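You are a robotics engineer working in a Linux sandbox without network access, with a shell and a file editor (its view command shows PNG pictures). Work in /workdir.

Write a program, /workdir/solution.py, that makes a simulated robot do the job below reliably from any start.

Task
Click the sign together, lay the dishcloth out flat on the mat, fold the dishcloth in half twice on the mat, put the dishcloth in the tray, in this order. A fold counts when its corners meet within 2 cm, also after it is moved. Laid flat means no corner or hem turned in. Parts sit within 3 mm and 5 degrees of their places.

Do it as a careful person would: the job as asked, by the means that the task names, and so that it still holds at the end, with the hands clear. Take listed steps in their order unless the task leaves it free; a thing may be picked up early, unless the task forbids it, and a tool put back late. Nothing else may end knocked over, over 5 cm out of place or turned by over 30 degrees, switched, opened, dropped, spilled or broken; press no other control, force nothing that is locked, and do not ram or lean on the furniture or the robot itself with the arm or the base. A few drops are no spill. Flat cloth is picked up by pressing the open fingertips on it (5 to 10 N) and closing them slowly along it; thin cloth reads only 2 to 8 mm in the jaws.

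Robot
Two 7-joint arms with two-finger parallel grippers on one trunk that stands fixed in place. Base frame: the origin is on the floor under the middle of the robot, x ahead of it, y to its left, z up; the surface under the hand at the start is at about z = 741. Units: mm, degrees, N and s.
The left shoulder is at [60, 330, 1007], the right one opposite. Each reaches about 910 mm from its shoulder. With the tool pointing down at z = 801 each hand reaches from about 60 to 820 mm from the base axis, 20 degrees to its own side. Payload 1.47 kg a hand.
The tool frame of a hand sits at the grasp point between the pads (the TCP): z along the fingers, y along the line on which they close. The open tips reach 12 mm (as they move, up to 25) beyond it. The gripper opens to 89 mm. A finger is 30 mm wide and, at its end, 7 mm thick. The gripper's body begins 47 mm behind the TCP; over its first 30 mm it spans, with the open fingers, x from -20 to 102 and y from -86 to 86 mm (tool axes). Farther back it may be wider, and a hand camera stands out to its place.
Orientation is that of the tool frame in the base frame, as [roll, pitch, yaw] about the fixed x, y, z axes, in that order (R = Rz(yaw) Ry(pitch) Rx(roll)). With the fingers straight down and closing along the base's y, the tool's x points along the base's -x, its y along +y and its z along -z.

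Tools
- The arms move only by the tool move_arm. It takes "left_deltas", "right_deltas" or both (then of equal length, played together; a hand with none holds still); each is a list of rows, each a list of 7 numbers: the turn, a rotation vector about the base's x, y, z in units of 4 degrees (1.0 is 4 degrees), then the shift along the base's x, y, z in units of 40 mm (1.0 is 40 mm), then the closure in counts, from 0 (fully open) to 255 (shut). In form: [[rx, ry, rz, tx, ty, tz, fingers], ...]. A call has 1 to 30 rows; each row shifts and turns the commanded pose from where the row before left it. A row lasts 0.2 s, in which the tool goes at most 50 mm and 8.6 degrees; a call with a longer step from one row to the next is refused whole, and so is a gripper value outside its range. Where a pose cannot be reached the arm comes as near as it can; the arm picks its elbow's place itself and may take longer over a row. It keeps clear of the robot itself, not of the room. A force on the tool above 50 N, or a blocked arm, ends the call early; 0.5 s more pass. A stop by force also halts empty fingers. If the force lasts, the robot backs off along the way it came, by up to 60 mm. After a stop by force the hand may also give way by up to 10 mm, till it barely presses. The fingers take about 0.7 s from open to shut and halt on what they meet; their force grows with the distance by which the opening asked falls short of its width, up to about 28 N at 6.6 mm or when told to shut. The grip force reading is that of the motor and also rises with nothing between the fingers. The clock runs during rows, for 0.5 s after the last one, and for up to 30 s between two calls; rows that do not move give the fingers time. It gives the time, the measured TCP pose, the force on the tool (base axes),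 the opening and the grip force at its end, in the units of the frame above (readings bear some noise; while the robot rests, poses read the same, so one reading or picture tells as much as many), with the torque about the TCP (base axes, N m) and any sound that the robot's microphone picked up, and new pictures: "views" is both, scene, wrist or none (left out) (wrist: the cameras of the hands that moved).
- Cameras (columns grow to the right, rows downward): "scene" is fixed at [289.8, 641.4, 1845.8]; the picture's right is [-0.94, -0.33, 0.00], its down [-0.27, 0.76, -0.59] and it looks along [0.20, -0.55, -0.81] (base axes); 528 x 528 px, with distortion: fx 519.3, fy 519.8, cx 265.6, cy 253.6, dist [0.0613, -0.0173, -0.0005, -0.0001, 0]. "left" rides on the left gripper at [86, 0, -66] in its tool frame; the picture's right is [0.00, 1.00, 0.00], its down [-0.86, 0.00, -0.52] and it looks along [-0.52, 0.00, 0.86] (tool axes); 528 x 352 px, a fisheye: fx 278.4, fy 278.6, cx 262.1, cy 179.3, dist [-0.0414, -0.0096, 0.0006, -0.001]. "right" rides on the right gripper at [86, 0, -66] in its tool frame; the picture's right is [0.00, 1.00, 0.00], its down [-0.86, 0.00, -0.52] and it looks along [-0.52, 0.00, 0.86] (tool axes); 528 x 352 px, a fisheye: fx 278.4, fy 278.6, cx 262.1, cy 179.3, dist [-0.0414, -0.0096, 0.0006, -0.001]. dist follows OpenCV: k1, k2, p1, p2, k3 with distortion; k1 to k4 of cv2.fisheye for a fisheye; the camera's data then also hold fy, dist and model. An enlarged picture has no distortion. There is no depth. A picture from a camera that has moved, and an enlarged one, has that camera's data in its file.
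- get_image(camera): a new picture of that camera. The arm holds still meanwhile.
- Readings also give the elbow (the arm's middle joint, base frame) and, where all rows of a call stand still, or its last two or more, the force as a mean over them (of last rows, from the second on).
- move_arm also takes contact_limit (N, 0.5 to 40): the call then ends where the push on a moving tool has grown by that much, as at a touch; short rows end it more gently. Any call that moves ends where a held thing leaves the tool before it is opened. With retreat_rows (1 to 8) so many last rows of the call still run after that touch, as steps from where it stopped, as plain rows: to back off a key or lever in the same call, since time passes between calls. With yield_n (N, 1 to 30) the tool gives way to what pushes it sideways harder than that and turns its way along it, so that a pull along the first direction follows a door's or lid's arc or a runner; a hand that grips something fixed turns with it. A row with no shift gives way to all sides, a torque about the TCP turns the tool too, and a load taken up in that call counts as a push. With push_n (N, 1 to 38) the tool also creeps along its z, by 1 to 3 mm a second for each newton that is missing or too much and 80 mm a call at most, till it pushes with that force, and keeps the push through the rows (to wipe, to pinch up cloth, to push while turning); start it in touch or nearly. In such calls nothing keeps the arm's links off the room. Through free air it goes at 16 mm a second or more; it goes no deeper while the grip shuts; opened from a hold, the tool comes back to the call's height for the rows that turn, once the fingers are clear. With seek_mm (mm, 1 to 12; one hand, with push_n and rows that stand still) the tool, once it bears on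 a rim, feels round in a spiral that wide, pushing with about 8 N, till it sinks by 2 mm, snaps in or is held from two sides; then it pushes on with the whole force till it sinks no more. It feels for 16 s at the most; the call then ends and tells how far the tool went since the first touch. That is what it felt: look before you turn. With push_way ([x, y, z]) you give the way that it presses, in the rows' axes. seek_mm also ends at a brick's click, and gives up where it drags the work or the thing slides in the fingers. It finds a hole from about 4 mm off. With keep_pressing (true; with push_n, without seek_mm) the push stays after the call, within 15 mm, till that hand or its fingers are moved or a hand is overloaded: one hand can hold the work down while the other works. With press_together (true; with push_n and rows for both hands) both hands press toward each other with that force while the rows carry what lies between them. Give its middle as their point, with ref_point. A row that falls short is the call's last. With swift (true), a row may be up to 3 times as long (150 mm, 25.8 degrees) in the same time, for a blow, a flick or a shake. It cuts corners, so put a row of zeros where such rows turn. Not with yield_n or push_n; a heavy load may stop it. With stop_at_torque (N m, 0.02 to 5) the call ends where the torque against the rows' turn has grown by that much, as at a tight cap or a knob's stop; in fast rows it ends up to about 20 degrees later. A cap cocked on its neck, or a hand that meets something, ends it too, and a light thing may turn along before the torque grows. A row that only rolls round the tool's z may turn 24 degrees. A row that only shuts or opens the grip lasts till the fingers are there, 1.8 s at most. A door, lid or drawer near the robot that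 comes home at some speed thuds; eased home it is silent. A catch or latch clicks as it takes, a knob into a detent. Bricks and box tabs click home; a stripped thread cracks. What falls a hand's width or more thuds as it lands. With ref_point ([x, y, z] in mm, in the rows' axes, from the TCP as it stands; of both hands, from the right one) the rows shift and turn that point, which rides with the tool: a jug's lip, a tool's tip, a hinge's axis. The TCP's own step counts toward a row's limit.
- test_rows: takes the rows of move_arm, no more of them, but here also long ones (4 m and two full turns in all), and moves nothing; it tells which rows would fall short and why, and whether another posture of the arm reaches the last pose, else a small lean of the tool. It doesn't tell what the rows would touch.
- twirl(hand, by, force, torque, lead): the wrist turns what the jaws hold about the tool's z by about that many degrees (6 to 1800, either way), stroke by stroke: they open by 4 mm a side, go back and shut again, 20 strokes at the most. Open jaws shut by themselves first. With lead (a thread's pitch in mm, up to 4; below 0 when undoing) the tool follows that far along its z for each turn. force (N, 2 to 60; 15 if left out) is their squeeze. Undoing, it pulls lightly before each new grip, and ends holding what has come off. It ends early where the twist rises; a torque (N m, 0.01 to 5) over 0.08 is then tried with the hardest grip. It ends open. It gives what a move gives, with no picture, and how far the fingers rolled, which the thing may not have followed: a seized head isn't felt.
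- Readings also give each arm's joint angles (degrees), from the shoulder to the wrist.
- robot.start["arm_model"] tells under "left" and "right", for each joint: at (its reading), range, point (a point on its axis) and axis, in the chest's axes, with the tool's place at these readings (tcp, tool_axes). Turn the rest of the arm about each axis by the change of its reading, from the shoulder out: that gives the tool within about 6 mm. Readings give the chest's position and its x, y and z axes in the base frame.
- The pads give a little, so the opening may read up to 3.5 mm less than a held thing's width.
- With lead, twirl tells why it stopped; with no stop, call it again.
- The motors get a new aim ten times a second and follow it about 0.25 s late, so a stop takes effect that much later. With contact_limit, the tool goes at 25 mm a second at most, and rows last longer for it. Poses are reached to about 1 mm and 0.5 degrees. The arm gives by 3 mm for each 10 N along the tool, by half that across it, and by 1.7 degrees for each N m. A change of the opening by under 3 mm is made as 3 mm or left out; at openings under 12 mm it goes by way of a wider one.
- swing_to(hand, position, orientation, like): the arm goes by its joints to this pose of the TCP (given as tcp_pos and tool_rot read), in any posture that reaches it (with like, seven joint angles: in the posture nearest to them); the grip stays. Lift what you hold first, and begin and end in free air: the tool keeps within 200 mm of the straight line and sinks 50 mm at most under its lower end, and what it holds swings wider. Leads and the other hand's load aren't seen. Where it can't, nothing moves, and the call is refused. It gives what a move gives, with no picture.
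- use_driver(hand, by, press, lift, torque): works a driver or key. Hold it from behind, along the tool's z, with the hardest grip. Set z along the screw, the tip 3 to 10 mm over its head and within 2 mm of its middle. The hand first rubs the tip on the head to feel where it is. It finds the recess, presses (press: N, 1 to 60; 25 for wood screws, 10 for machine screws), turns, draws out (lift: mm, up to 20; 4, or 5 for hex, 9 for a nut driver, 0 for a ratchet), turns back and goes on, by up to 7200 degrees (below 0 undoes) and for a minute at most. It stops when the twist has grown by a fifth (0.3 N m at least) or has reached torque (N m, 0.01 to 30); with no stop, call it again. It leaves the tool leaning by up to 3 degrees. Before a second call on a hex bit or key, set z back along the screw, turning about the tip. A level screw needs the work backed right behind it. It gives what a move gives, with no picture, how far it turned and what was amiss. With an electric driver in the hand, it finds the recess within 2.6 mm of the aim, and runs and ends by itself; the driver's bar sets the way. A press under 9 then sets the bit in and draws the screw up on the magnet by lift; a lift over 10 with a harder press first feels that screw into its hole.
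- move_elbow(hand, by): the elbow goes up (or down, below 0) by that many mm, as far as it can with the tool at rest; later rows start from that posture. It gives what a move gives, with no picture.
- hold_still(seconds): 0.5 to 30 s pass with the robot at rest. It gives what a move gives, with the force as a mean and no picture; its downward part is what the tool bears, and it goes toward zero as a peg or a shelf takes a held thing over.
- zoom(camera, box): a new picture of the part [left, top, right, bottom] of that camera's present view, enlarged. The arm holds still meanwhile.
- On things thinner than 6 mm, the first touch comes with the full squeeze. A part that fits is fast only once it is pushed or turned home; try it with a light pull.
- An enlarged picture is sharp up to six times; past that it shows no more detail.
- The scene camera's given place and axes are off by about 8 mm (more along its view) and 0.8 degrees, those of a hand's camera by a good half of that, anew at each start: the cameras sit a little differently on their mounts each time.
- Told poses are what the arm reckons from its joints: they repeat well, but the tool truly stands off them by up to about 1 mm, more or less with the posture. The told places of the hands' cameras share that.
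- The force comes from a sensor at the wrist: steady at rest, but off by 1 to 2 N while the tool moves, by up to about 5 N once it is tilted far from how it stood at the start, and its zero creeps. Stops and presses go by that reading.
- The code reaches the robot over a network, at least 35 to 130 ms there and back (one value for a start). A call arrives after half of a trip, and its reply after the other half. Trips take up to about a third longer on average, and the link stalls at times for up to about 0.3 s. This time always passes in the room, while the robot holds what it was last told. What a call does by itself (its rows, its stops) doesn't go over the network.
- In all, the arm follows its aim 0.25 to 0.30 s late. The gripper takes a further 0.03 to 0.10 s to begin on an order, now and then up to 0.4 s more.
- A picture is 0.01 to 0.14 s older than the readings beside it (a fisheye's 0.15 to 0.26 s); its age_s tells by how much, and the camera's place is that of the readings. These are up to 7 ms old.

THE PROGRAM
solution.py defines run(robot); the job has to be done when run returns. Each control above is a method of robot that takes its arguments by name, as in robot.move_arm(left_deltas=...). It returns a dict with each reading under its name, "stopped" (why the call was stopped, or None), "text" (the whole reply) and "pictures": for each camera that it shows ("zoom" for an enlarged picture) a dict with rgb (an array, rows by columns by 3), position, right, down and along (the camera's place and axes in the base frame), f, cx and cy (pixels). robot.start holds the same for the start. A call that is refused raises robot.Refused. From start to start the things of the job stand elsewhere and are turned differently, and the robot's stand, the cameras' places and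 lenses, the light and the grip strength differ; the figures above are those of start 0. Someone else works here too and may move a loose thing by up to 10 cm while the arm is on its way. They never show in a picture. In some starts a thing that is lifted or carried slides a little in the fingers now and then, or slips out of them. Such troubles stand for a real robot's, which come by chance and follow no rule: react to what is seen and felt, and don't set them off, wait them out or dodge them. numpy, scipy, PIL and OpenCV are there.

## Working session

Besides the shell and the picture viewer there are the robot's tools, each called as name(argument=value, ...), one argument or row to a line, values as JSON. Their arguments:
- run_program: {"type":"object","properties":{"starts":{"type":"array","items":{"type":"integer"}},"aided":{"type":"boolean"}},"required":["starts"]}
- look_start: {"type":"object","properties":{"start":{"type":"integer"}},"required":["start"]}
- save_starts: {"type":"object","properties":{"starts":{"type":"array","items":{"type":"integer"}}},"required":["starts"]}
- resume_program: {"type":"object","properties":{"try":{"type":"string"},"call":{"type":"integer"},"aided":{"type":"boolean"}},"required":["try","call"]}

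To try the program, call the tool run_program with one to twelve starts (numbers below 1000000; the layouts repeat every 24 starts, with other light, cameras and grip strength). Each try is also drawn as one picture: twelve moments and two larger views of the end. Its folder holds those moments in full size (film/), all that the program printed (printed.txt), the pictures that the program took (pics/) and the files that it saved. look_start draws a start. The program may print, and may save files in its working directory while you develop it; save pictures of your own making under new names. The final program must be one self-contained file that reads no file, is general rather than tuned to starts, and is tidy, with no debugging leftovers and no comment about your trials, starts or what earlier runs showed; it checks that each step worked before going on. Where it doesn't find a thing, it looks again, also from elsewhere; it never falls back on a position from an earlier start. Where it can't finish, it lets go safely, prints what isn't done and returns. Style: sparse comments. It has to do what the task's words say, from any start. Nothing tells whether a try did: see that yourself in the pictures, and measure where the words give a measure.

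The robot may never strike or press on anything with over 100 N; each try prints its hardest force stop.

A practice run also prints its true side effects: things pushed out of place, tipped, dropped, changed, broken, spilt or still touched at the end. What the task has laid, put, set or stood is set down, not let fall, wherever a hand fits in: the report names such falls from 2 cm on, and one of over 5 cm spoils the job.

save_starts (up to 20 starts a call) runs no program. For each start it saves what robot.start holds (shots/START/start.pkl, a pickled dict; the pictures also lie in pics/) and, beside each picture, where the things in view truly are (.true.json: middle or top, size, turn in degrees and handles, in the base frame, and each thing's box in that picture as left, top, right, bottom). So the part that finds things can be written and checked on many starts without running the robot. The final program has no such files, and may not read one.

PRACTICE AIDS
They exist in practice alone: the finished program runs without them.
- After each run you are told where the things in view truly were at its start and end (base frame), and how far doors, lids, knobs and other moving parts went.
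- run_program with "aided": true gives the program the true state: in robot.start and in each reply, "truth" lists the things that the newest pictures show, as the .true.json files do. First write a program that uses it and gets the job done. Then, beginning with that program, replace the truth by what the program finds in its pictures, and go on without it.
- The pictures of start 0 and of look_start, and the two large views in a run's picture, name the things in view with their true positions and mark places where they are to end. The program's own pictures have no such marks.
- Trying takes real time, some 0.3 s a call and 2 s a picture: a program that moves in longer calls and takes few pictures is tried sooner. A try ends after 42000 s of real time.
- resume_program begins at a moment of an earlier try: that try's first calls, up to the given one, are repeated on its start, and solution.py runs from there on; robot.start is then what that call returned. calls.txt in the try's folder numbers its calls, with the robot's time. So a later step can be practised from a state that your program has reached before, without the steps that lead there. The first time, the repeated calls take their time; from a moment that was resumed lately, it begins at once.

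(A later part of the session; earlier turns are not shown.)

```bash
cd /workdir; wc -l src/*.py; cat fin.sh mk.sh
```

```text
   414 src/a_core.py
    81 src/b_view.py
   124 src/c_fit.py
   238 src/d_parts.py
   139 src/dbg.py
   300 src/e_chart.py
    95 src/f_plan.py
   304 src/g_sign.py
   233 src/h_cloth.py
   207 src/i_fold.py
    88 src/j_main.py
  2223 total
#!/bin/bash
# final build: src without dbg lines, CFG inlined
cd /workdir; python3 - <<'P'
import glob,re
s=''.join(open(f).read() for f in sorted(glob.glob('src/[a-z]_*.py')))
s=''.join(l for l in s.splitlines(True) if not l.rstrip().endswith('#dbg'))
CFG=eval(re.search(r"CFG=(dict\(.*\))",open('src/dbg.py').read())[1])
s=re.sub(r"CFG\['(\w+)'\]",lambda m:repr(CFG[m[1]]),s)
open('solution.py','w').write(s)
P
python3 -m pyflakes solution.py 2>/dev/null; grep -nE "dbg|CFG|report\(" solution.py
#!/bin/bash
cd /workdir; cat src/[a-z]_*.py src/dbg.py dev/$1.py > solution.py
```

```bash
cd /workdir; cat src/a_core.py src/b_view.py
```

```text
"""Click the price sign together, then lay out, fold twice and put away the dishcloth."""
import collections
import contextlib
import functools
import itertools
import re

import cv2
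import numpy as np
from scipy.optimize import least_squares
from scipy.spatial.transform import Rotation

X, Y, Z = np.eye(3)
TABLE = 740.0
MAT = 741.0


class Failed(Exception):
    """A step did not work."""


class Hopeless(Exception):
    """Trying again will not help."""


# ---------------------------------------------------------------- geometry

def unit(v):
    v = np.asarray(v, float)
    return v / np.linalg.norm(v, axis=-1, keepdims=True)


def norm(v):
    return np.linalg.norm(v, axis=-1)


def sin(deg):
    return np.sin(np.radians(deg))


def cos(deg):
    return np.cos(np.radians(deg))


def wrap(deg, period=360):
    return (deg + period / 2) % period - period / 2


def heading(deg):
    return np.array([cos(deg), sin(deg), 0.0])


def bearing(v):
    return np.degrees(np.arctan2(v[1], v[0]))


def at(p, z):
    return np.array([p[0], p[1], z], float)


def turn(axis, deg):
    return Rotation.from_rotvec(unit(axis) * np.radians(deg)).as_matrix()


def turn_between(R0, R1):
    return Rotation.from_matrix(R1 @ R0.T).as_rotvec(degrees=True)


def tool(azimuth, tilt=0.0, roll=0.0):
    """Fingers down, camera side toward the azimuth; a positive tilt points them to that side."""
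    return turn(Z, azimuth) @ turn(Y, -tilt) @ turn(X, roll) @ np.diag([1.0, -1.0, -1.0])


def tip(width):
    """How far the fingertips reach beyond the TCP at this opening."""
    return 12 + 13 * np.sqrt(max(0.0, 1 - (width / 89) ** 2))


def ramp(n):
    return np.arange(1, n + 1) / n


def polyline(points, step):
    points = np.array(points, float)
    s = np.r_[0, np.cumsum(norm(np.diff(points, axis=0)))]
    marks = ramp(int(np.ceil(s[-1] / step))) * s[-1]
    return np.stack([np.interp(marks, s, column) for column in points.T], 1)


class Box:
    def __init__(self, centre, R, size):
        self.centre, self.R, self.half = np.array(centre, float), R, np.array(size, float) / 2

    def lattice(self):
        return block(*np.outer(self.half, np.linspace(-1, 1, 7))) @ self.R.T + self.centre

    def distance(self, points):
        d = np.abs((points - self.centre) @ self.R) - self.half
        return norm(np.maximum(d, 0)) + np.minimum(d.max(-1), 0)

    def hides(self, origin, points, margin):
        start, ways = (origin - self.centre) @ self.R, (points - origin) @ self.R + 1e-9
        a, b = (-self.half - margin - start) / ways, (self.half + margin - start) / ways
        enter, leave = np.minimum(a, b).max(-1), np.maximum(a, b).min(-1)
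        return (enter < leave) & (enter < 1) & (enter > 0)


def boxed(pieces, p, R):
    return [Box(p + R @ (piece.min(0) + piece.max(0)) / 2, R, np.ptp(piece, axis=0)) for piece in pieces]


def balls_in(low, high, radius):
    """Spheres (x, y, z, r) that line the inside of a box."""
    low, high = np.array(low) + radius, np.array(high) - radius
    axes = [np.linspace(a, b, 1 + int(np.ceil(abs(b - a) / (1.6 * radius) - 1e-6))) for a, b in zip(low, high)]
    return np.array([(*p, radius) for p in itertools.product(*axes)])


@functools.lru_cache(None)
def hand_shape(width):
    w, t = width / 2, tip(width)
    linkage = [(x, w + y, t - z, 10) for x in (-4, 4) for y, z in ((10, 46), (22, 55), (34, 64), (42 - w / 5, 68 + w / 4))]
    finger = np.vstack([balls_in((-15, w, t - 14), (15, w + 7, t), 3.5),
                        balls_in((-15, w, t - 44), (15, w + 14, t - 13), 7), linkage])
    body = np.vstack([balls_in((-24, -51, -75), (24, 51, -46), 12),
                      balls_in((-36, -52, -175), (36, 52, -70), 26),
                      balls_in((-54, -18, -122), (-30, 18, -80), 12),
                      balls_in((76, -20, -102), (110, 20, -60), 14),
                      [(45, 0, -115, 12), (65, 0, -103, 12), (0, 0, -200, 44), (0, 0, -245, 48)]])
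    return np.vstack([finger, finger * [1, -1, 1, 1], body])


# ---------------------------------------------------------------- kinematics

class Chain:
    """Batched kinematics of one arm, from the model that the robot tells."""

    def __init__(self, start, side):
        model = start["arm_model"][side]
        origin, axes = np.array(start["chest position"]), np.array(start["chest axes"])
        self.zero, self.limits = np.array(model["at"]), np.array(model["range"])
        self.points = np.array(model["point"]) @ axes + origin
        self.axes = unit(np.array(model["axis"]) @ axes)
        self.tcp = np.array(model["tcp"]) @ axes + origin
        self.frame = Rotation.from_matrix((np.array(model["tool_axes"]) @ axes).T).as_matrix()
        self.skew = np.array([np.cross(np.eye(3), a) for a in self.axes])
        self.shoulder, self.balked = self.points[0], np.empty((0, 7))

    def forward(self, q):
        d = np.radians(q - self.zero)[..., None, None]
        turns = np.eye(3) + np.sin(d) * self.skew + (1 - np.cos(d)) * (self.skew @ self.skew)
        R, t = np.tile(np.eye(3), (len(q), 1, 1)), np.zeros((len(q), 3))
        points, axes = np.empty((2, len(q), 7, 3))
        for i in range(7):
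            points[:, i], axes[:, i] = R @ self.points[i] + t, R @ self.axes[i]
            R = R @ turns[:, i]
            t = points[:, i] - R @ self.points[i]
        return R @ self.tcp + t, R @ self.frame, points, axes

    def linearise(self, q, p, R):
        p0, R0, points, axes = self.forward(q)
        error = np.c_[p - p0, 200 * Rotation.from_matrix(R @ R0.swapaxes(1, 2)).as_rotvec()]
        return error, np.concatenate([np.cross(axes, p0[:, None] - points), 200 * axes], 2)

    def solve(self, p, R, q, relax=30):
        """Joint angles and a strain figure (above 10: out of reach) for each pose, starting from q."""
        weight = np.array([0, 0, 60, 0, 20, 0, 3.0])
        for i in range(relax + 12):
            error, Jt = self.linearise(q, p, R)
            error *= np.minimum(1, 120 / (norm(error) + 1e-9))[:, None]
            pull = weight * (i < relax)
            step = np.linalg.solve(Jt @ Jt.swapaxes(1, 2) + np.diag(pull + 40),
                                   Jt @ error[..., None] - (pull * np.radians(q))[..., None])[..., 0]
            q = np.clip(q + np.clip(np.degrees(step), -20, 20), self.limits[:, 0] + 3, self.limits[:, 1] - 3)
        error, Jt = self.linearise(q, p, R)
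        margin = np.minimum(q - self.limits[:, 0], self.limits[:, 1] - q)
        agility = np.linalg.svd(Jt, compute_uv=False)[:, -1]
        strain = ((q[:, 2] / 50) ** 2 + (q[:, 4] / 70) ** 2 + (q[:, 6] / 170) ** 2
                  + (np.maximum(0, 25 - margin) ** 2).sum(1) / 80
                  + (np.maximum(0, 50 - q[:, 3]) / 9) ** 2 + (np.maximum(0, 50 - agility) / 18) ** 2
                  + 5 * (np.abs(q[:, None] - self.balked).max(2) < 10).sum(1))
        return q, strain + np.where(norm(error) > 1, 100 + norm(error), 0)

    def postures(self, p, R):
        """The most relaxed posture, elbow up, for each pose."""
        p, R = np.reshape(p, (-1, 3)), np.reshape(R, (-1, 3, 3))
        out = p - 240 * R[:, :, 2] - self.shoulder
        base = np.degrees(np.arctan2(out[:, 1], out[:, 0])) * self.axes[0, 2].round()
        seeds = np.array([(0, 10, 0, 105, q5, q6, q7) for q5, q6 in ((0, 60), (0, -40), (50, 40), (-50, 40))
                          for q7 in (-110, 0, 110)], float)
        q = np.tile(seeds, (len(p), 1))
        q[:, 0] = np.repeat(base, len(seeds))
        q, strain = self.solve(np.repeat(p, len(seeds), 0), np.repeat(R, len(seeds), 0), q)
        best = strain.reshape(len(p), -1).argmin(1) + np.arange(len(p)) * len(seeds)
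        return q[best], strain[best]

    def links(self, q):
        """Spheres along the base, the upper arm and the cranked forearm."""
        points, axes = self.forward(q)[2:]
        shoulder, elbow, wrist = points[:, 1], points[:, 3], points[:, 4]
        crank = wrist - axes[:, 4] * ((wrist - elbow) * axes[:, 4]).sum(1, keepdims=True) * 0.7
        balls = [np.c_[a + (b - a) * t, np.full(len(q), radius)] for a, b, radius, count
                 in ((shoulder - Z * 200, shoulder, 76.0, 2), (shoulder, elbow, 66.0, 4), (elbow, crank, 58.0, 2), (crank, wrist, 52.0, 4))
                 for t in ramp(count)]
        return np.stack(balls, 1)


# ---------------------------------------------------------------- motion

class Rig:
    """The robot with its latest readings and what is known to stand around it."""

    def __init__(self, robot):
        self.robot, self.reading, self.settled, self.rows_played = robot, robot.start, False, 0
        self.fixtures, self.parts = {"unseen": [Box((950, 0, TABLE + 130), np.eye(3), (460, 1400, 260))]}, []
        self.trunk = Box((-35, 0, 1100), np.eye(3), (140, 340, 720))
        self.mat, self.low, self.high, self.doubted = None, None, None, []
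        self.dropped, self.uncovered = False, False
        self.left, self.right = self.hands = Hand(self, "left"), Hand(self, "right")

    def call(self, control, **arguments):
        try:
            reply = getattr(self.robot, control)(**arguments)
        except self.robot.Refused as why:
            raise Failed(f"{control} was refused: {why}") from None
        if "left_tcp_pos" in reply:
            self.reading, self.settled = reply, control == "hold_still"
        return reply

    disturbed = property(lambda self: self.dropped or self.uncovered or any(part.fumbled > 1 for part in self.parts))

    def all(self, kind):
        return [part for part in self.parts if type(part) is kind]

    def settle(self):
        """Pictures lag behind the readings, so they only count once the arms have come to rest."""
        if not self.settled:
            self.call("hold_still", seconds=0.8)

    def play(self, tracks, **options):
        """Runs (position, orientation, opening) rows for each hand; None keeps a value. Returns why it stopped."""
        for first in range(0, len(next(iter(tracks.values()))), 30):
            before = {hand: (hand.aim_p, hand.aim_R) for hand in tracks}
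            rows = {hand.side + "_deltas": [hand.row(*pose) for pose in track[first:first + 30]]
                    for hand, track in tracks.items()}
            try:
                stopped = self.call("move_arm", views="none", **rows, **options)["stopped"]
            except Failed:
                for hand, aim in before.items():
                    hand.aim_p, hand.aim_R = aim
                raise
            self.rows_played = first + next((int(n) for n in re.findall(r"in row (\d+)", stopped or "")), 30)
            for hand in tracks:
                if stopped or "push_n" in options:
                    hand.aim_p = hand.p
                if stopped and norm(turn_between(hand.R, hand.aim_R)) > 1.5:
                    hand.aim_R = hand.R
            if stopped:
                return stopped
        return None

    def clearance(self, balls, ignore=(), floor=True):
        """Least gap between each set of spheres and the room."""
        gap = balls[..., 2] - TABLE if floor else np.full(balls.shape[:-1], 999.0)
        loose = [part.boxes() for part in self.parts if part not in ignore and not part.holder]
        for box in itertools.chain([self.trunk], *self.fixtures.values(), *loose):
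            gap = np.minimum(gap, box.distance(balls[..., :3]))
        return (gap - balls[..., 3]).min(-1)


class Hand:
    def __init__(self, rig, side):
        self.rig, self.side = rig, side
        self.sign = 1 if side == "left" else -1
        self.chain = Chain(rig.robot.start, side)
        self.aim_p, self.aim_R = self.p, self.R
        self.opening = 0.0 if self.read("finger_force") > 10 else float(self.width)
        self.held, self.squeezed = None, 0.0
        self.eye = Eye(self)

    def read(self, name):
        return np.array(self.rig.reading[f"{self.side}_{name}"], float)

    p = property(lambda self: self.read("tcp_pos"))
    R = property(lambda self: Rotation.from_euler("xyz", self.read("tool_rot"), degrees=True).as_matrix())
    q = property(lambda self: self.read("joint angles"))
    width = property(lambda self: self.read("gripper_width"))
    force = property(lambda self: self.read("ft_force"))
    torque = property(lambda self: self.read("wrist_torque"))
    other = property(lambda self: self.rig.right if self.sign > 0 else self.rig.left)

    def outward(self, p):
        return bearing(p - self.chain.shoulder)

    def row(self, p, R, opening):
        p = self.aim_p if p is None else np.array(p, float)
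        R = self.aim_R if R is None else R
        self.opening = self.opening if opening is None else float(opening)
        row = [*turn_between(self.aim_R, R) / 4, *(p - self.aim_p) / 40, np.clip(255 * (1 - self.opening / 89), 0, 255)]
        self.aim_p, self.aim_R = p, R
        return [float(v) for v in row]

    def play(self, track, **options):
        return self.rig.play({self: track}, **options)

    def line(self, p=None, R=None, opening=None, step=25.0, rows=None):
        p = self.aim_p if p is None else np.array(p, float)
        spin = np.zeros(3) if R is None else turn_between(self.aim_R, R)
        rows = rows or int(max(1, np.ceil(norm(p - self.aim_p) / step), np.ceil(norm(spin) / 6)))
        return [(self.aim_p + (p - self.aim_p) * t,
                 Rotation.from_rotvec(spin * t, degrees=True).as_matrix() @ self.aim_R, opening) for t in ramp(rows)]

    def move(self, p=None, R=None, opening=None, step=25.0, rest=0):
        """A straight move through free air, which has to arrive."""
        p, R = self.aim_p if p is None else p, self.aim_R if R is None else R
        for _ in range(2):
            stopped = self.play(self.line(p, R, opening, step) + [(None, None, None)] * rest)
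            if stopped:
                break
            if norm(self.p - p) < 3 and norm(turn_between(self.R, R)) < 2:
                return
            self.aim_p, self.aim_R = self.p, self.R
        raise Failed(f"the {self.side} hand did not arrive: {stopped or 'out of reach'}")

    def grip(self, opening):
        if opening != self.opening:
            self.play([(None, None, opening)] + [(None, None, None)] * (2 if opening == 0 else 0))

    def shape(self, p, R, opening):
        balls = np.vstack([hand_shape(round(float(opening))), *([self.held.balls()] if self.held else [])])
        centres = np.einsum("nij,kj->nki", np.reshape(R, (-1, 3, 3)), balls[:, :3]) + np.reshape(p, (-1, 1, 3))
        return np.concatenate([centres, np.broadcast_to(balls[:, 3:], (*centres.shape[:2], 1))], 2)

    def body(self, q, opening):
        p, R = self.chain.forward(q)[:2]
        return np.concatenate([self.shape(p, R, opening), self.chain.links(q)], 1)

    def room(self, q, opening, ignore=(), alone=False):
        """Least gap to the room and, unless that is going to make way, to the other arm in each posture."""
        mine = self.body(q, opening)
        if alone:
            return self.rig.clearance(mine, ignore)
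        theirs = self.other.body(self.other.q[None], self.other.width)[0]
        large, theirs = mine[:, mine[0, :, 3] > 10], theirs[theirs[:, 3] > 10]
        apart = norm(large[:, :, None, :3] - theirs[:, :3]) - large[:, :, None, 3] - theirs[:, 3]
        return np.minimum(self.rig.clearance(mine, ignore), apart.min((1, 2)) - 30)

    def routes(self, goal):
        """Ways to the goal in joint space: straight, with the arm raised, with the base turning apart, and by detours."""
        start, base = self.q, np.arange(7) == 0
        ups = [np.array([0, -lift, 0, fold, 0, 0, 0.0]) for lift, fold in ((12, 0), (20, 15), (32, 20), (45, 35))]
        detours = (start + goal) / 2 + np.random.default_rng(0).normal(size=(80, 7)) * np.linspace(12, 40, 80)[:, None]
        vias = [[start + up, goal + up] for up in ups] + [[via] for via in (np.where(base, start, goal), np.where(base, goal, start), *detours)]
        return [[start, goal]] + [[start, *np.clip(via, *(self.chain.limits + [6, -6]).T), goal] for via in vias]

    def route(self, goal):
        """The first way that keeps well clear, or else the clearest."""
        ends, best = self.room(np.array([self.q, goal]), self.width).min(), (-np.inf, None)
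        for i, via in enumerate(self.routes(goal)):
            gap = self.room(polyline(via, 4), self.width).min()
            if gap > best[0]:
                best = gap, via
            if best[0] > min(30 if i < 4 else 15, ends - 2):
                break
        if best[0] < min(6, ends - 2):
            dbg2('route', self.q.round(), goal.round(), self.other.q.round(), best[0], ends)  #dbg
            raise Failed(f"no clear way for the {self.side} arm")
        return best[1]

    def swing(self, q):
        """Goes to a posture along the joints' straight line, in parts that the robot takes as given."""
        start = self.q
        p = self.chain.forward(start + (q - start) * np.linspace(0, 1, 13)[:, None])[0]
        bulge = norm(p - np.linspace(p[0], p[-1], 13)).max()
        if bulge > 120 or p[:, 2].min() < min(p[0, 2], p[-1, 2]) - 30:
            self.swing((start + q) / 2)
            return self.swing(q)
        p, R = (v[0] for v in self.chain.forward(q[None])[:2])
        try:
            stopped = self.rig.call("swing_to", hand=self.side, position=p.tolist(), like=q.tolist(),
                                    orientation=Rotation.from_matrix(R).as_euler("xyz", degrees=True).tolist())["stopped"]
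        except Failed:
            if np.abs(q - start).max() < 25:
                raise
            self.swing((start + q) / 2)
            return self.swing(q)
        self.aim_p, self.aim_R = (self.p, self.R) if stopped else (p, R)
        if stopped:
            raise Failed(f"the {self.side} arm was stopped: {stopped}")

    def go(self, p, R, q=None):
        if q is None:
            (q,), (strain,) = self.chain.postures(p, R)
            if strain > 100:
                raise Failed(f"the {self.side} arm cannot reach {np.round(p)}")
        if np.abs(q - self.q).max() < 12 and self.room(polyline([self.q, q + 1e-3], 3), self.width).min() > 10:
            return self.move(p, R)
        try:
            for posture in self.route(q)[1:]:
                self.swing(posture)
        except Failed:
            self.chain.balked = np.vstack([self.chain.balked, q])
            raise

    def home_in(self, p, R):
        """Corrects for the play in the joints."""
        self.move(p, R, step=10, rest=2)
        if norm(self.p - p) > 0.4:
            self.move(self.aim_p + p - self.p, rest=2)

    def park(self):
        p = np.array([330, self.sign * 600, 1010.0])
        if norm(self.p - p) > 20:
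            self.go(p, tool(self.outward(p)))
# ---------------------------------------------------------------- cameras

class View:
    """A hand camera's picture; the mount is a turn and a shift that correct the told camera, in tool axes."""

    def __init__(self, picture, p, R, width, mount=np.zeros(6)):
        self.picture, self.p, self.R, self.width = picture, p, R, float(width)
        self.rgb = picture["rgb"].astype(np.float32)
        self.size = np.array(self.rgb.shape[1::-1])
        self.focal = np.array([picture["f"], picture.get("fy", picture["f"])])
        self.middle = np.array([picture["cx"], picture["cy"]])
        self.fisheye = picture["dist"] if picture.get("model") == "fisheye" else None
        self.mounted(mount)

    def mounted(self, mount):
        self.mount = mount
        twist = Rotation.from_rotvec(self.R @ mount[3:], degrees=True).as_matrix()
        self.origin = self.picture["position"] + self.R @ mount[:3]
        self.axes = np.array([self.picture[k] for k in ("right", "down", "along")]) @ twist.T
        return self

    def project(self, points):
        q = (points - self.origin) @ self.axes.T
        if self.fisheye is None:
            return q[..., :2] / np.maximum(q[..., 2:], 1) * self.focal + self.middle
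        r = norm(q[..., :2])[..., None] + 1e-9
        angle = np.minimum(np.arctan2(r, q[..., 2:]), 1.4)
        return q[..., :2] / r * angle * np.polyval([*self.fisheye[::-1], 1], angle ** 2) * self.focal + self.middle

    def rays(self, pixels):
        q = (np.asarray(pixels, float) - self.middle) / self.focal
        if self.fisheye is None:
            return unit(np.concatenate([q, np.ones_like(q[..., :1])], -1)) @ self.axes
        angle = r = norm(q)[..., None] + 1e-9
        for _ in range(6):
            angle = r / np.polyval([*self.fisheye[::-1], 1], angle ** 2)
        return np.concatenate([q / r * np.sin(angle), np.cos(angle)], -1) @ self.axes

    def onto(self, pixels, z):
        rays = self.rays(pixels)
        return self.origin + rays * (z - self.origin[2]) / np.minimum(rays[..., 2:], -1e-3)


class Eye:
    def __init__(self, hand):
        self.hand, self.mount, self.calibrated = hand, np.zeros(6), False
        start = hand.rig.robot.start
        first = start["pictures"].get(hand.side) or hand.rig.call("get_image", camera=hand.side)["pictures"][hand.side]
        self.lens = View(first, hand.p, hand.R, hand.width)
        self.place = hand.R.T @ (first["position"] - hand.p)
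        self.axis = hand.R.T @ first["along"]

    def view(self, picture):
        return View(picture, self.hand.p, self.hand.R, self.hand.width, self.mount)

    def wide(self):
        self.hand.rig.settle()
        return self.view(self.hand.rig.call("get_image", camera=self.hand.side)["pictures"][self.hand.side])

    def zoom(self, point, size):
        """An enlarged picture about this many millimetres across."""
        hand, lens = self.hand, self.lens.mounted(self.mount)
        hand.rig.settle()
        point = lens.p + lens.R @ hand.R.T @ (point - hand.p)
        half = np.clip(np.arctan(size / 2 / norm(point - lens.origin)) * lens.focal[0], 30, lens.size[1] / 2 - 1)
        middle = np.clip(lens.project(point), half, lens.size - half)
        box = [int(v) for v in (*(middle - half), *(middle + half))]
        return self.view(hand.rig.call("zoom", camera=hand.side, box=box)["pictures"]["zoom"])

    def pose(self, point, R, distance, pitch=0.0):
        """Where the TCP has to be to see the point at this distance, so many degrees above the picture's middle."""
        return point - R @ (turn(Y, pitch) @ self.axis * distance + self.place)

    def vantages(self, point, azimuths, tilts, distances, pitch=12.0, alone=False):
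        """Reachable, clear poses (p, R, q, strain) from which the point is seen."""
        hand = self.hand
        poses = [(self.pose(point, tool(azimuth, tilt), distance, pitch), tool(azimuth, tilt))
                 for azimuth in azimuths for tilt in tilts for distance in distances]
        q, strain = hand.chain.postures(*map(np.array, zip(*poses)))
        clear = hand.room(q, 89, alone=alone) > 12
        return [(*pose, q[i], strain[i]) for i, pose in enumerate(poses) if clear[i] and strain[i] < 9]
```

```bash
cd /workdir; cat src/c_fit.py src/d_parts.py
```

```text
# ---------------------------------------------------------------- outlines

def block(x, y, z):
    return np.array(list(itertools.product(x, y, z)), float)


def barrel(rings, x=0.0):
    """A convex body of revolution about z, from (radius, height) pairs."""
    return np.array([(x + r * cos(a), r * sin(a), z) for r, z in rings for a in range(0, 360, 15)])


def fingers(width):
    w, t = width / 2, tip(width)
    pieces = (block((-15, 15), (w, w + 7), (t - 40, t)), block((-10, 10), (w + 7, w + 14), (t - 40, t - 13)),
              block((-18, 18), (w - 1, w + 21), (t - 52, t - 33)), block((-19, 19), (max(w - 8, 2), w + 34), (t - 66, t - 50)),
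              block((-20, 20), (max(w - 22, 0), w + 52), (t - 90, t - 62)))
    return [piece * (1, side, 1) for piece in pieces for side in (1, -1)]


PALM = [block((-52, 38), (-52, 52), (-260, -46)), block((30, 110), (-20, 20), (-125, -60))]


def placed(pieces, p, R):
    return [piece @ R.T + p for piece in pieces]


def stencil(view, pieces, margin=0.0):
    """The pixels that convex pieces cover, grown by a margin in pixels."""
    mask = np.zeros(view.rgb.shape[:2], np.uint8)
    for piece in pieces:
        ahead = piece[(piece - view.origin) @ view.axes[2] > 5]
        if len(ahead):
            hull = cv2.convexHull(np.clip(view.project(ahead) * 8, -30000, 30000).round().astype(np.int32))
            cv2.fillConvexPoly(mask, hull, 1, shift=3)
    return cv2.distanceTransform(1 - mask, cv2.DIST_L2, 3) <= margin


def own_hand(view, margin):
    return stencil(view, placed(fingers(view.width), view.p, view.R), margin)


def sample(image, pixels):
    pixels = np.asarray(pixels, np.float32)
    flat = pixels.reshape(len(pixels), -1, 2)
    values = cv2.remap(image.astype(np.float32), flat, None, cv2.INTER_LINEAR, borderMode=cv2.BORDER_REPLICATE)
    return values.reshape(pixels.shape[:-1] + image.shape[2:])


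def outline(view, pieces, screens, spacing):
    """Points on the outline of convex pieces that no screening box hides, and the outward normals in the picture."""
    flat = [view.project(piece).astype(np.float32) for piece in pieces]
    orders = [cv2.convexHull(corners, returnPoints=False)[:, 0] for corners in flat]
    points, normals = [], []
    for i, (piece, order) in enumerate(zip(pieces, orders)):
        for a, b in zip(order, np.roll(order, -1)):
            n = int(norm(piece[b] - piece[a]) / spacing + 0.6)
            along = flat[i][b] - flat[i][a]
            if n == 0 or norm(along) < 1.5:
                continue
            normal = unit([along[1], -along[0]])
            line = piece[a] + (piece[b] - piece[a]) * (ramp(n) - 0.5 / n)[:, None]
            for point, outside in zip(line, (view.project(line) + 2 * normal).tolist()):
                if all(j == i or cv2.pointPolygonTest(flat[j][orders[j]], outside, False) < 0 for j in range(len(pieces))):
                    points.append(point)
                    normals.append(normal)
    points, normals = np.reshape(points, (-1, 3)), np.reshape(normals, (-1, 2))
    pixels = view.project(points)
    shown = ((pixels > 3) & (pixels < view.size - 4)).all(1)
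    for box in screens:
        shown &= ~box.hides(view.origin, points, 1.5)
    return points[shown], normals[shown]


def edges(likeness, pixels, normals, reach):
    """Offset and height of the steepest fall in likeness along each normal; with several kinds of likeness any counts."""
    t = np.arange(-int(reach) - 4, int(reach) + 5)
    across = normals[:, None, None, ::-1] * (1, -1) * np.array([-2, 0, 2])[:, None]
    profile = sample(likeness, pixels[:, None, None] + normals[:, None, None] * t[:, None, None] + across).mean(2)
    fall = (profile[:, :-6] + 2 * profile[:, 1:-5] + 2 * profile[:, 2:-4]
            - 2 * profile[:, 4:-2] - 2 * profile[:, 5:-1] - profile[:, 6:]) / 5
    fall, t = fall if likeness.ndim == 2 else norm(np.maximum(fall, 0)), t[3:-3]
    best = 1 + (fall * (1 - 0.3 * (t / t[-1]) ** 2))[:, 1:-1].argmax(1)
    a, b, c = (fall[np.arange(len(best)), best + k] for k in (-1, 0, 1))
    return t[best] + np.clip((a - c) / (2 * np.minimum(a - 2 * b + c, -1e-6)), -1, 1), b


def fit(sights, p, R, freedom, reaches=(6, 4, 2, 1, 0.7), slack=0.0, contrast=0.12, spacing=1.5):
    """Moves a model till its outline lies on the edges in the pictures.

    A sight is (view, likeness, screens, pieces); freedom is how far the model may be expected to shift and turn
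    along its own axes, slack how far true edges may lie off it. Returns the pose and the share of the outline that an edge confirms.
    """
    freedom, state, support = np.array(freedom, float), np.zeros(6), 0.0

    def pose(v):
        return p + R @ (v[:3] * freedom[:3]), R @ Rotation.from_rotvec(v[3:] * freedom[3:], degrees=True).as_matrix()

    for reach in reaches:
        p1, R1 = pose(state)
        found, heights = [], []
        for view, likeness, screens, pieces in sights:
            points, normals = outline(view, placed(pieces, p1, R1), screens, spacing)
            if len(points):
                scale = view.focal[0] / norm(points - view.origin)
                offsets, height = edges(likeness, view.project(points), normals, max(2, (reach + slack) * scale.mean()))
                found.append((view, (points - p1) @ R1, view.project(points) + normals * offsets[:, None], normals / scale[:, None]))
                heights.append(height)
        if sum(map(len, heights)) < 12:
            return p1, R1, 0.0
        heights = np.concatenate(heights)
        weights = np.clip(heights / contrast - 0.5, 0, 1)

        def misses(v):
            p2, R2 = pose(v)
            return np.concatenate([((view.project(local @ R2.T + p2) - target) * normal).sum(1) for view, local, target, normal in found])

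        for _ in range(4):
            miss = misses(state)
            J = np.stack([(misses(state + 1e-3 * d) - miss) / 1e-3 for d in np.eye(6)], 1)
            weight = weights / (1 + (miss / (0.3 * reach + 2 * slack)) ** 2) ** 2 / (0.6 * reach) ** 2
            state = state - np.linalg.solve(J.T @ (J * weight[:, None]) + np.eye(6), J.T @ (weight * miss) + state)
        if reach >= 1:
            support = np.mean((np.abs(misses(state)) < reach + slack) & (heights > contrast))
    return *pose(state), support


# ---------------------------------------------------------------- the parts of the sign

def tint(weights):
    """A likeness made of weighted sums of the logarithms of red, green and blue."""
    return lambda view: np.log(cv2.GaussianBlur(view.rgb, (0, 0), 0.7) + 4) @ np.float32(weights)


def gleam(view):
    """Steel differs from the ground in hue and is lighter than its own shadow; its highlights are cut off."""
    light = tint((0.4, 0.3, 0.3))(view)
    ground = np.log(cv2.medianBlur(np.uint8(view.rgb @ (0.4, 0.3, 0.3)), 151) + 4.0)
    return np.dstack([HUE(view), 0.95 * np.minimum(light - ground, 0.12)])


Grip = collections.namedtuple("Grip", "take hold width firm drawback")
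WARM, RED, YELLOW, DARK = map(tint, ((1, 0, -1), (1, -1, 0), (0, 1, -1), (1, 0, -1.7)))
HUE = tint(np.kron(((1.5, 0.75), (0, -1.5), (-1.5, 0.75)), (1, -1)))
ANY = tint(np.kron(((0.3, 1, 0.5), (0.3, 0, -1), (0.3, -1, 0.5)), (1, -1)))


class Part:
    """Its own x runs along it and its z points up in the finished sign; the origin is in the middle of its underside."""

    solid, handles, spins = [], [], (0, 180)
    travel, resists, takes, slack = 11, 6, 37, 0
    shade, levels, core, lies, raised, facing = "black", (0.4,), 1, [(np.eye(3), 0)], 0, 0

    def __init__(self, p, R):
        self.holder, self.host, self.local = None, None, (np.array(p, float), R)
        self.confirmed, self.touches_cloth, self.fumbled, self.missed = False, False, 0, 0

    @property
    def pose(self):
        carrier = self.holder or self.host
        return self.local if carrier is None else (carrier.p + carrier.R @ self.local[0], carrier.R @ self.local[1])

    def place(self, p, R, holder=None, host=None):
        self.holder, self.host = holder, host
        carrier = holder or host
        self.local = (p, R) if carrier is None else (carrier.R.T @ (p - carrier.p), carrier.R.T @ R)

    p = property(lambda self: self.pose[0])
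    R = property(lambda self: self.pose[1])
    height = property(lambda self: max(piece[:, 2].max() for piece in self.solid))
    centre = property(lambda self: self.p + self.R[:, 2] * self.height / 2)
    crown = height
    name = property(lambda self: type(self).__name__.lower())

    def stands_on(self, other):
        return self is other or (self.host is not None and self.host.stands_on(other))

    def pieces(self):
        return placed(self.solid, *self.pose)

    def boxes(self):
        return boxed(self.solid, *self.pose)

    def balls(self):
        balls = np.vstack([balls_in(piece.min(0) - 1, piece.max(0) + 1, 6) for piece in self.solid])
        return np.c_[balls[:, :3] @ self.local[1].T + self.local[0], balls[:, 3]]

    def look(self):
        """The pieces whose outline shows in a picture, and the likeness that shows it."""
        return self.solid, DARK

    def guesses(self):
        """The poses that a rough sighting leaves open."""
        return [(self.p + self.R @ shift, self.R) for shift in (0 * Y, 5 * Y, -5 * Y)]

    def read(self, view):
        """Settles what the outline leaves open."""

    def rests(self, spot):
        """Poses in which it can be put aside."""
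        return [(spot, turn(Z, yaw)) for yaw in range(0, 360, 30)]

    def shifts(self, spot):
        """Poses in which a toppled part lies with its top toward the robot, so that a hand can stand it up."""
        spins = [turn(Z, yaw - bearing(self.R[:, 2])) for yaw in range(135, 226, 15) if abs(self.R[2, 2]) < 0.5]
        return [(at(spot, self.centre[2] + 1) + spin @ (self.p - self.centre), spin @ self.R) for spin in spins]

    def stances(self):
        """The orientations that it may take on as the fingers close, each with its drawback."""
        return [(self.R, 0.0)]

    def leans(self):
        return range(-60, 61, 10)

    def grips(self):
        p, R = self.pose
        floor = min(piece[:, 2].min() for piece in self.pieces())
        grips = []
        for (middle, size, firm), (stance, drawback), axis in itertools.product(self.handles, self.stances(), range(3)):
            width = size[axis]
            if abs(stance[2, axis]) > 0.3 or width > 80:
                continue
            for y, lean in itertools.product((stance[:, axis], -stance[:, axis]), self.leans()):
                z = turn(y, lean) @ unit(y * y[2] - Z)
                axes = np.stack([np.cross(y, z), y, z], 1)
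                tips = p + stance @ middle + 10 * z
                lowest = tips[2] - 15 * abs(axes[2, 0]) - (width / 2 + 12) * abs(y[2])
                tcp = tips + Z * max(0, floor + 1.3 - lowest) - tip(width) * z
                awkward = drawback + (width > 40) + 2 * (not firm) + (lean / 45) ** 2 * (self.name != "post")
                grips.append(Grip((R.T @ (tcp - p), R.T @ axes), (stance.T @ (tcp - p), stance.T @ axes),
                                  width, firm and width < 40, awkward))
        return grips


class Foot(Part):
    solid = [block((-55, 55), (-27.5, 27.5), (0, 14)), *(barrel([(4.4, 14), (4.4, 25)], x) for x in (-32, 32))]
    face = np.vstack([block((d - 55, 55 - d), (d - 27.5, 27.5 - d), (z,)) for d, z in ((0.25, 11.3), (0.9, 13), (3, 14))])

    def look(self):
        return [self.face], WARM


class Post(Part):
    """Polished: only what faces up shows, for the rest mirrors the table."""

    solid = [barrel([(9, 0), (9, 60)]), barrel([(4.4, 60), (4.4, 68.5), (3, 71)])]
    handles = [((0, 0, 35), (18, 18, 71), True), ((0, 0, 14), (18, 18, 99), False), ((0, 0, 52), (18, 18, 99), False)]
    spins, shade, levels, core, lies = range(0, 360, 20), "steel", (0.8,), (0.85, 0.65, 1), [(turn(Y, 90), 0), (np.eye(3), 0.3)]
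    upright = property(lambda self: self.R[2, 2] > 0.8)
    slack = property(lambda self: 0 if self.upright else 0.6)

    def look(self):
        if self.upright:
            return self.solid, ANY
        up = self.R[2]
        side = unit(np.cross(up, Z))
        arc = [s * side * across + up * height for across, height in ((7.4, 3), (6.4, 6.4), (3.4, 8.3)) for s in (1, -1)]
        return [np.array([q * scale + Z * z for q in arc for z in ends]) for scale, ends in ((1, (0, 60)), (0.55, (60, 70.5)))], gleam

    def guesses(self):
        ways = [self.R] if self.upright else [self.R, turn(Z, 180) @ self.R]
        return [(self.centre - R[:, 2] * back, R) for R in ways for back in ((35.5,) if self.upright else (18, 27, 36, 45))]

    def rests(self, spot):
        return [(spot + Z * 9 - heading(yaw) * 35, turn(Z, yaw) @ turn(Y, 90)) for yaw in range(0, 360, 30)]

    def stances(self):
        if self.upright:
            return [(self.R @ turn(Z, spin), 0.0) for spin in range(0, 90, 15)]
        level = turn(Z, bearing(self.R[:, 2])) @ turn(Y, 90)
        return [(level @ turn(Z, spin), (spin / 9) ** 2) for spin in (-14, -7, 0, 7, 14)]

    def leans(self):
        return (-70, -55, 55, 70) if self.upright else (-35, -20, 0, 20, 35)


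class Frame(Part):
    solid = [block((-46.7, 46.7), (-9.8, 9.8), (0, 17)), *(block((38 * s, 47 * s), (-4.4, 4.4), (17, 55.5)) for s in (1, -1))]
    handles = [((0, 0, 8.5), (94, 20, 17), True), *(((x, 0, 42), (9, 99, 99), False) for x in (42.5, -42.5))]
    crown, levels, lies = 17, (0.28, 0.6), [(np.eye(3), 0), (turn(X, 90), 0.15)]


class Card(Part):
    solid, travel, takes = [block((-42, 42), (-0.8, 0.8), (0, 60))], 39, 10
    handles = [((0, 0, 49), (84, 2, 22), True)]
    shade, levels, raised, facing = "yellow", (0.3, 0.6, 0.9), 8, 0.5

    def look(self):
        return [block((-42, 42), (-0.7, 0.7), (0 if self.holder or self.host else 13, 60))], YELLOW

    def rests(self, spot):
        return []

    def stances(self):
        return [(turn(Z, bearing(self.R[:, 0])) @ turn(X, lean), (lean / 4) ** 2) for lean in (-6, -3, 0, 3, 6)]


class Clip(Part):
    solid, travel, resists = [block((-34.8, 34.8), (-5.9, 5.9), (0, 29.7))], 10, 9.5
    handles = [((0, 0, 18), (70, 12, 99), True), ((0, 0, 15), (99, 99, 30), False)]
    shade, levels, lies = "red", (0.5, 0.9), [(np.eye(3), 0), (turn(X, 90), 0.15)]

    def look(self):
        return self.solid, RED

    def read(self, view):
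        """Lying on its side, it shows its lettering toward its top."""
        if abs(self.R[2, 1]) > 0.5:
            lines = np.array([block(range(-18, 19), (6 * self.R[2, 1],), (z,)) for z in (7, 23)])
            lower, upper = sample(RED(view), view.project(lines @ self.R.T + self.p)).mean(1)
            if lower < upper:
                self.place(2 * self.centre - self.p, turn(Z, 180) @ self.R)


def screens(rig, part):
    """What may stand between a camera and this part."""
    return ([box for other in rig.parts if other is not part for box in other.boxes()] + rig.fixtures.get("block", [])
            + [box for hand in rig.hands for box in boxed(fingers(hand.width) + PALM, hand.p, hand.R)])


def measure(rig, part, views, shift, twist, reaches=(8, 5, 3, 2, 1, 0.6), axes=np.eye(3)):
    """Fits the part and all on it to the pictures; it may shift and twist by about so much along the given axes."""
    (p, R), pivot, sights = part.pose, part.centre, []
    for member in (other for other in rig.parts if other.stands_on(part)):
        pieces, likeness = member.look()
        local = [(piece - pivot) @ axes for piece in placed(pieces, *member.pose)]
        sights += [(view, likeness(view), screens(rig, member), local) for view in views]
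    p1, R1, support = fit(sights, pivot, axes, np.maximum([*shift, *twist], 0.01), reaches, part.slack)
    if support > 0.35:
        part.place(p1 + R1 @ axes.T @ (p - pivot), R1 @ axes.T @ R, part.holder, part.host)
    return support


def calibrate(hand, foot):
    """Finds how the camera really sits on the hand, from views of the foot's top."""
    eye, p, R = hand.eye, at(foot.p, TABLE), foot.R
    hand.other.park()
    spots = eye.vantages(p, hand.outward(p) + np.arange(-90, 91, 30), (15, 35, 55), (215, 260))
    chosen = sorted(spots, key=lambda spot: spot[3])[:1]
    for _ in range(min(6, len(spots) - 1)):
        chosen.append(max(spots, key=lambda spot: min(norm(turn_between(spot[1], other[1])) for other in chosen) - spot[3]))
    seen = []
    for spot in sorted(chosen, key=lambda spot: spot[2][6]):
        hand.go(*spot[:3])
        view = eye.zoom(p, 165)
        p1, R1, support = fit([(view, WARM(view), screens(hand.rig, foot), [foot.face])], p, R,
                              (8, 8, 8, 2, 2, 3), (16, 12, 8, 5, 3, 2, 1, 0.6, 0.4), spacing=2)
        if support > 0.6:
            seen.append((view, view.project(foot.face @ R1.T + p1)))
    if len(seen) < 4:
        raise Failed("the foot is not where it was seen")

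    def misses(v):
        face = foot.face @ (turn(Z, v[9]) @ R).T + p + v[6:9]
        return np.ravel([(view.mounted(v[:6]).project(face) - corners) * norm(p - view.origin) / view.focal[0]
                         for view, corners in seen])

    v = least_squares(lambda v: np.r_[misses(v) / 0.4, v[:3] / 4, v[3:6] / 0.4, v[8] / 0.5], np.zeros(10), loss="soft_l1").x
    if misses(v).std() > 0.8:
        raise Failed("the views of the foot do not agree")
    eye.mount, eye.calibrated = v[:6], True
    foot.place(at(p + v[6:9], TABLE), turn(Z, v[9]) @ R)
```

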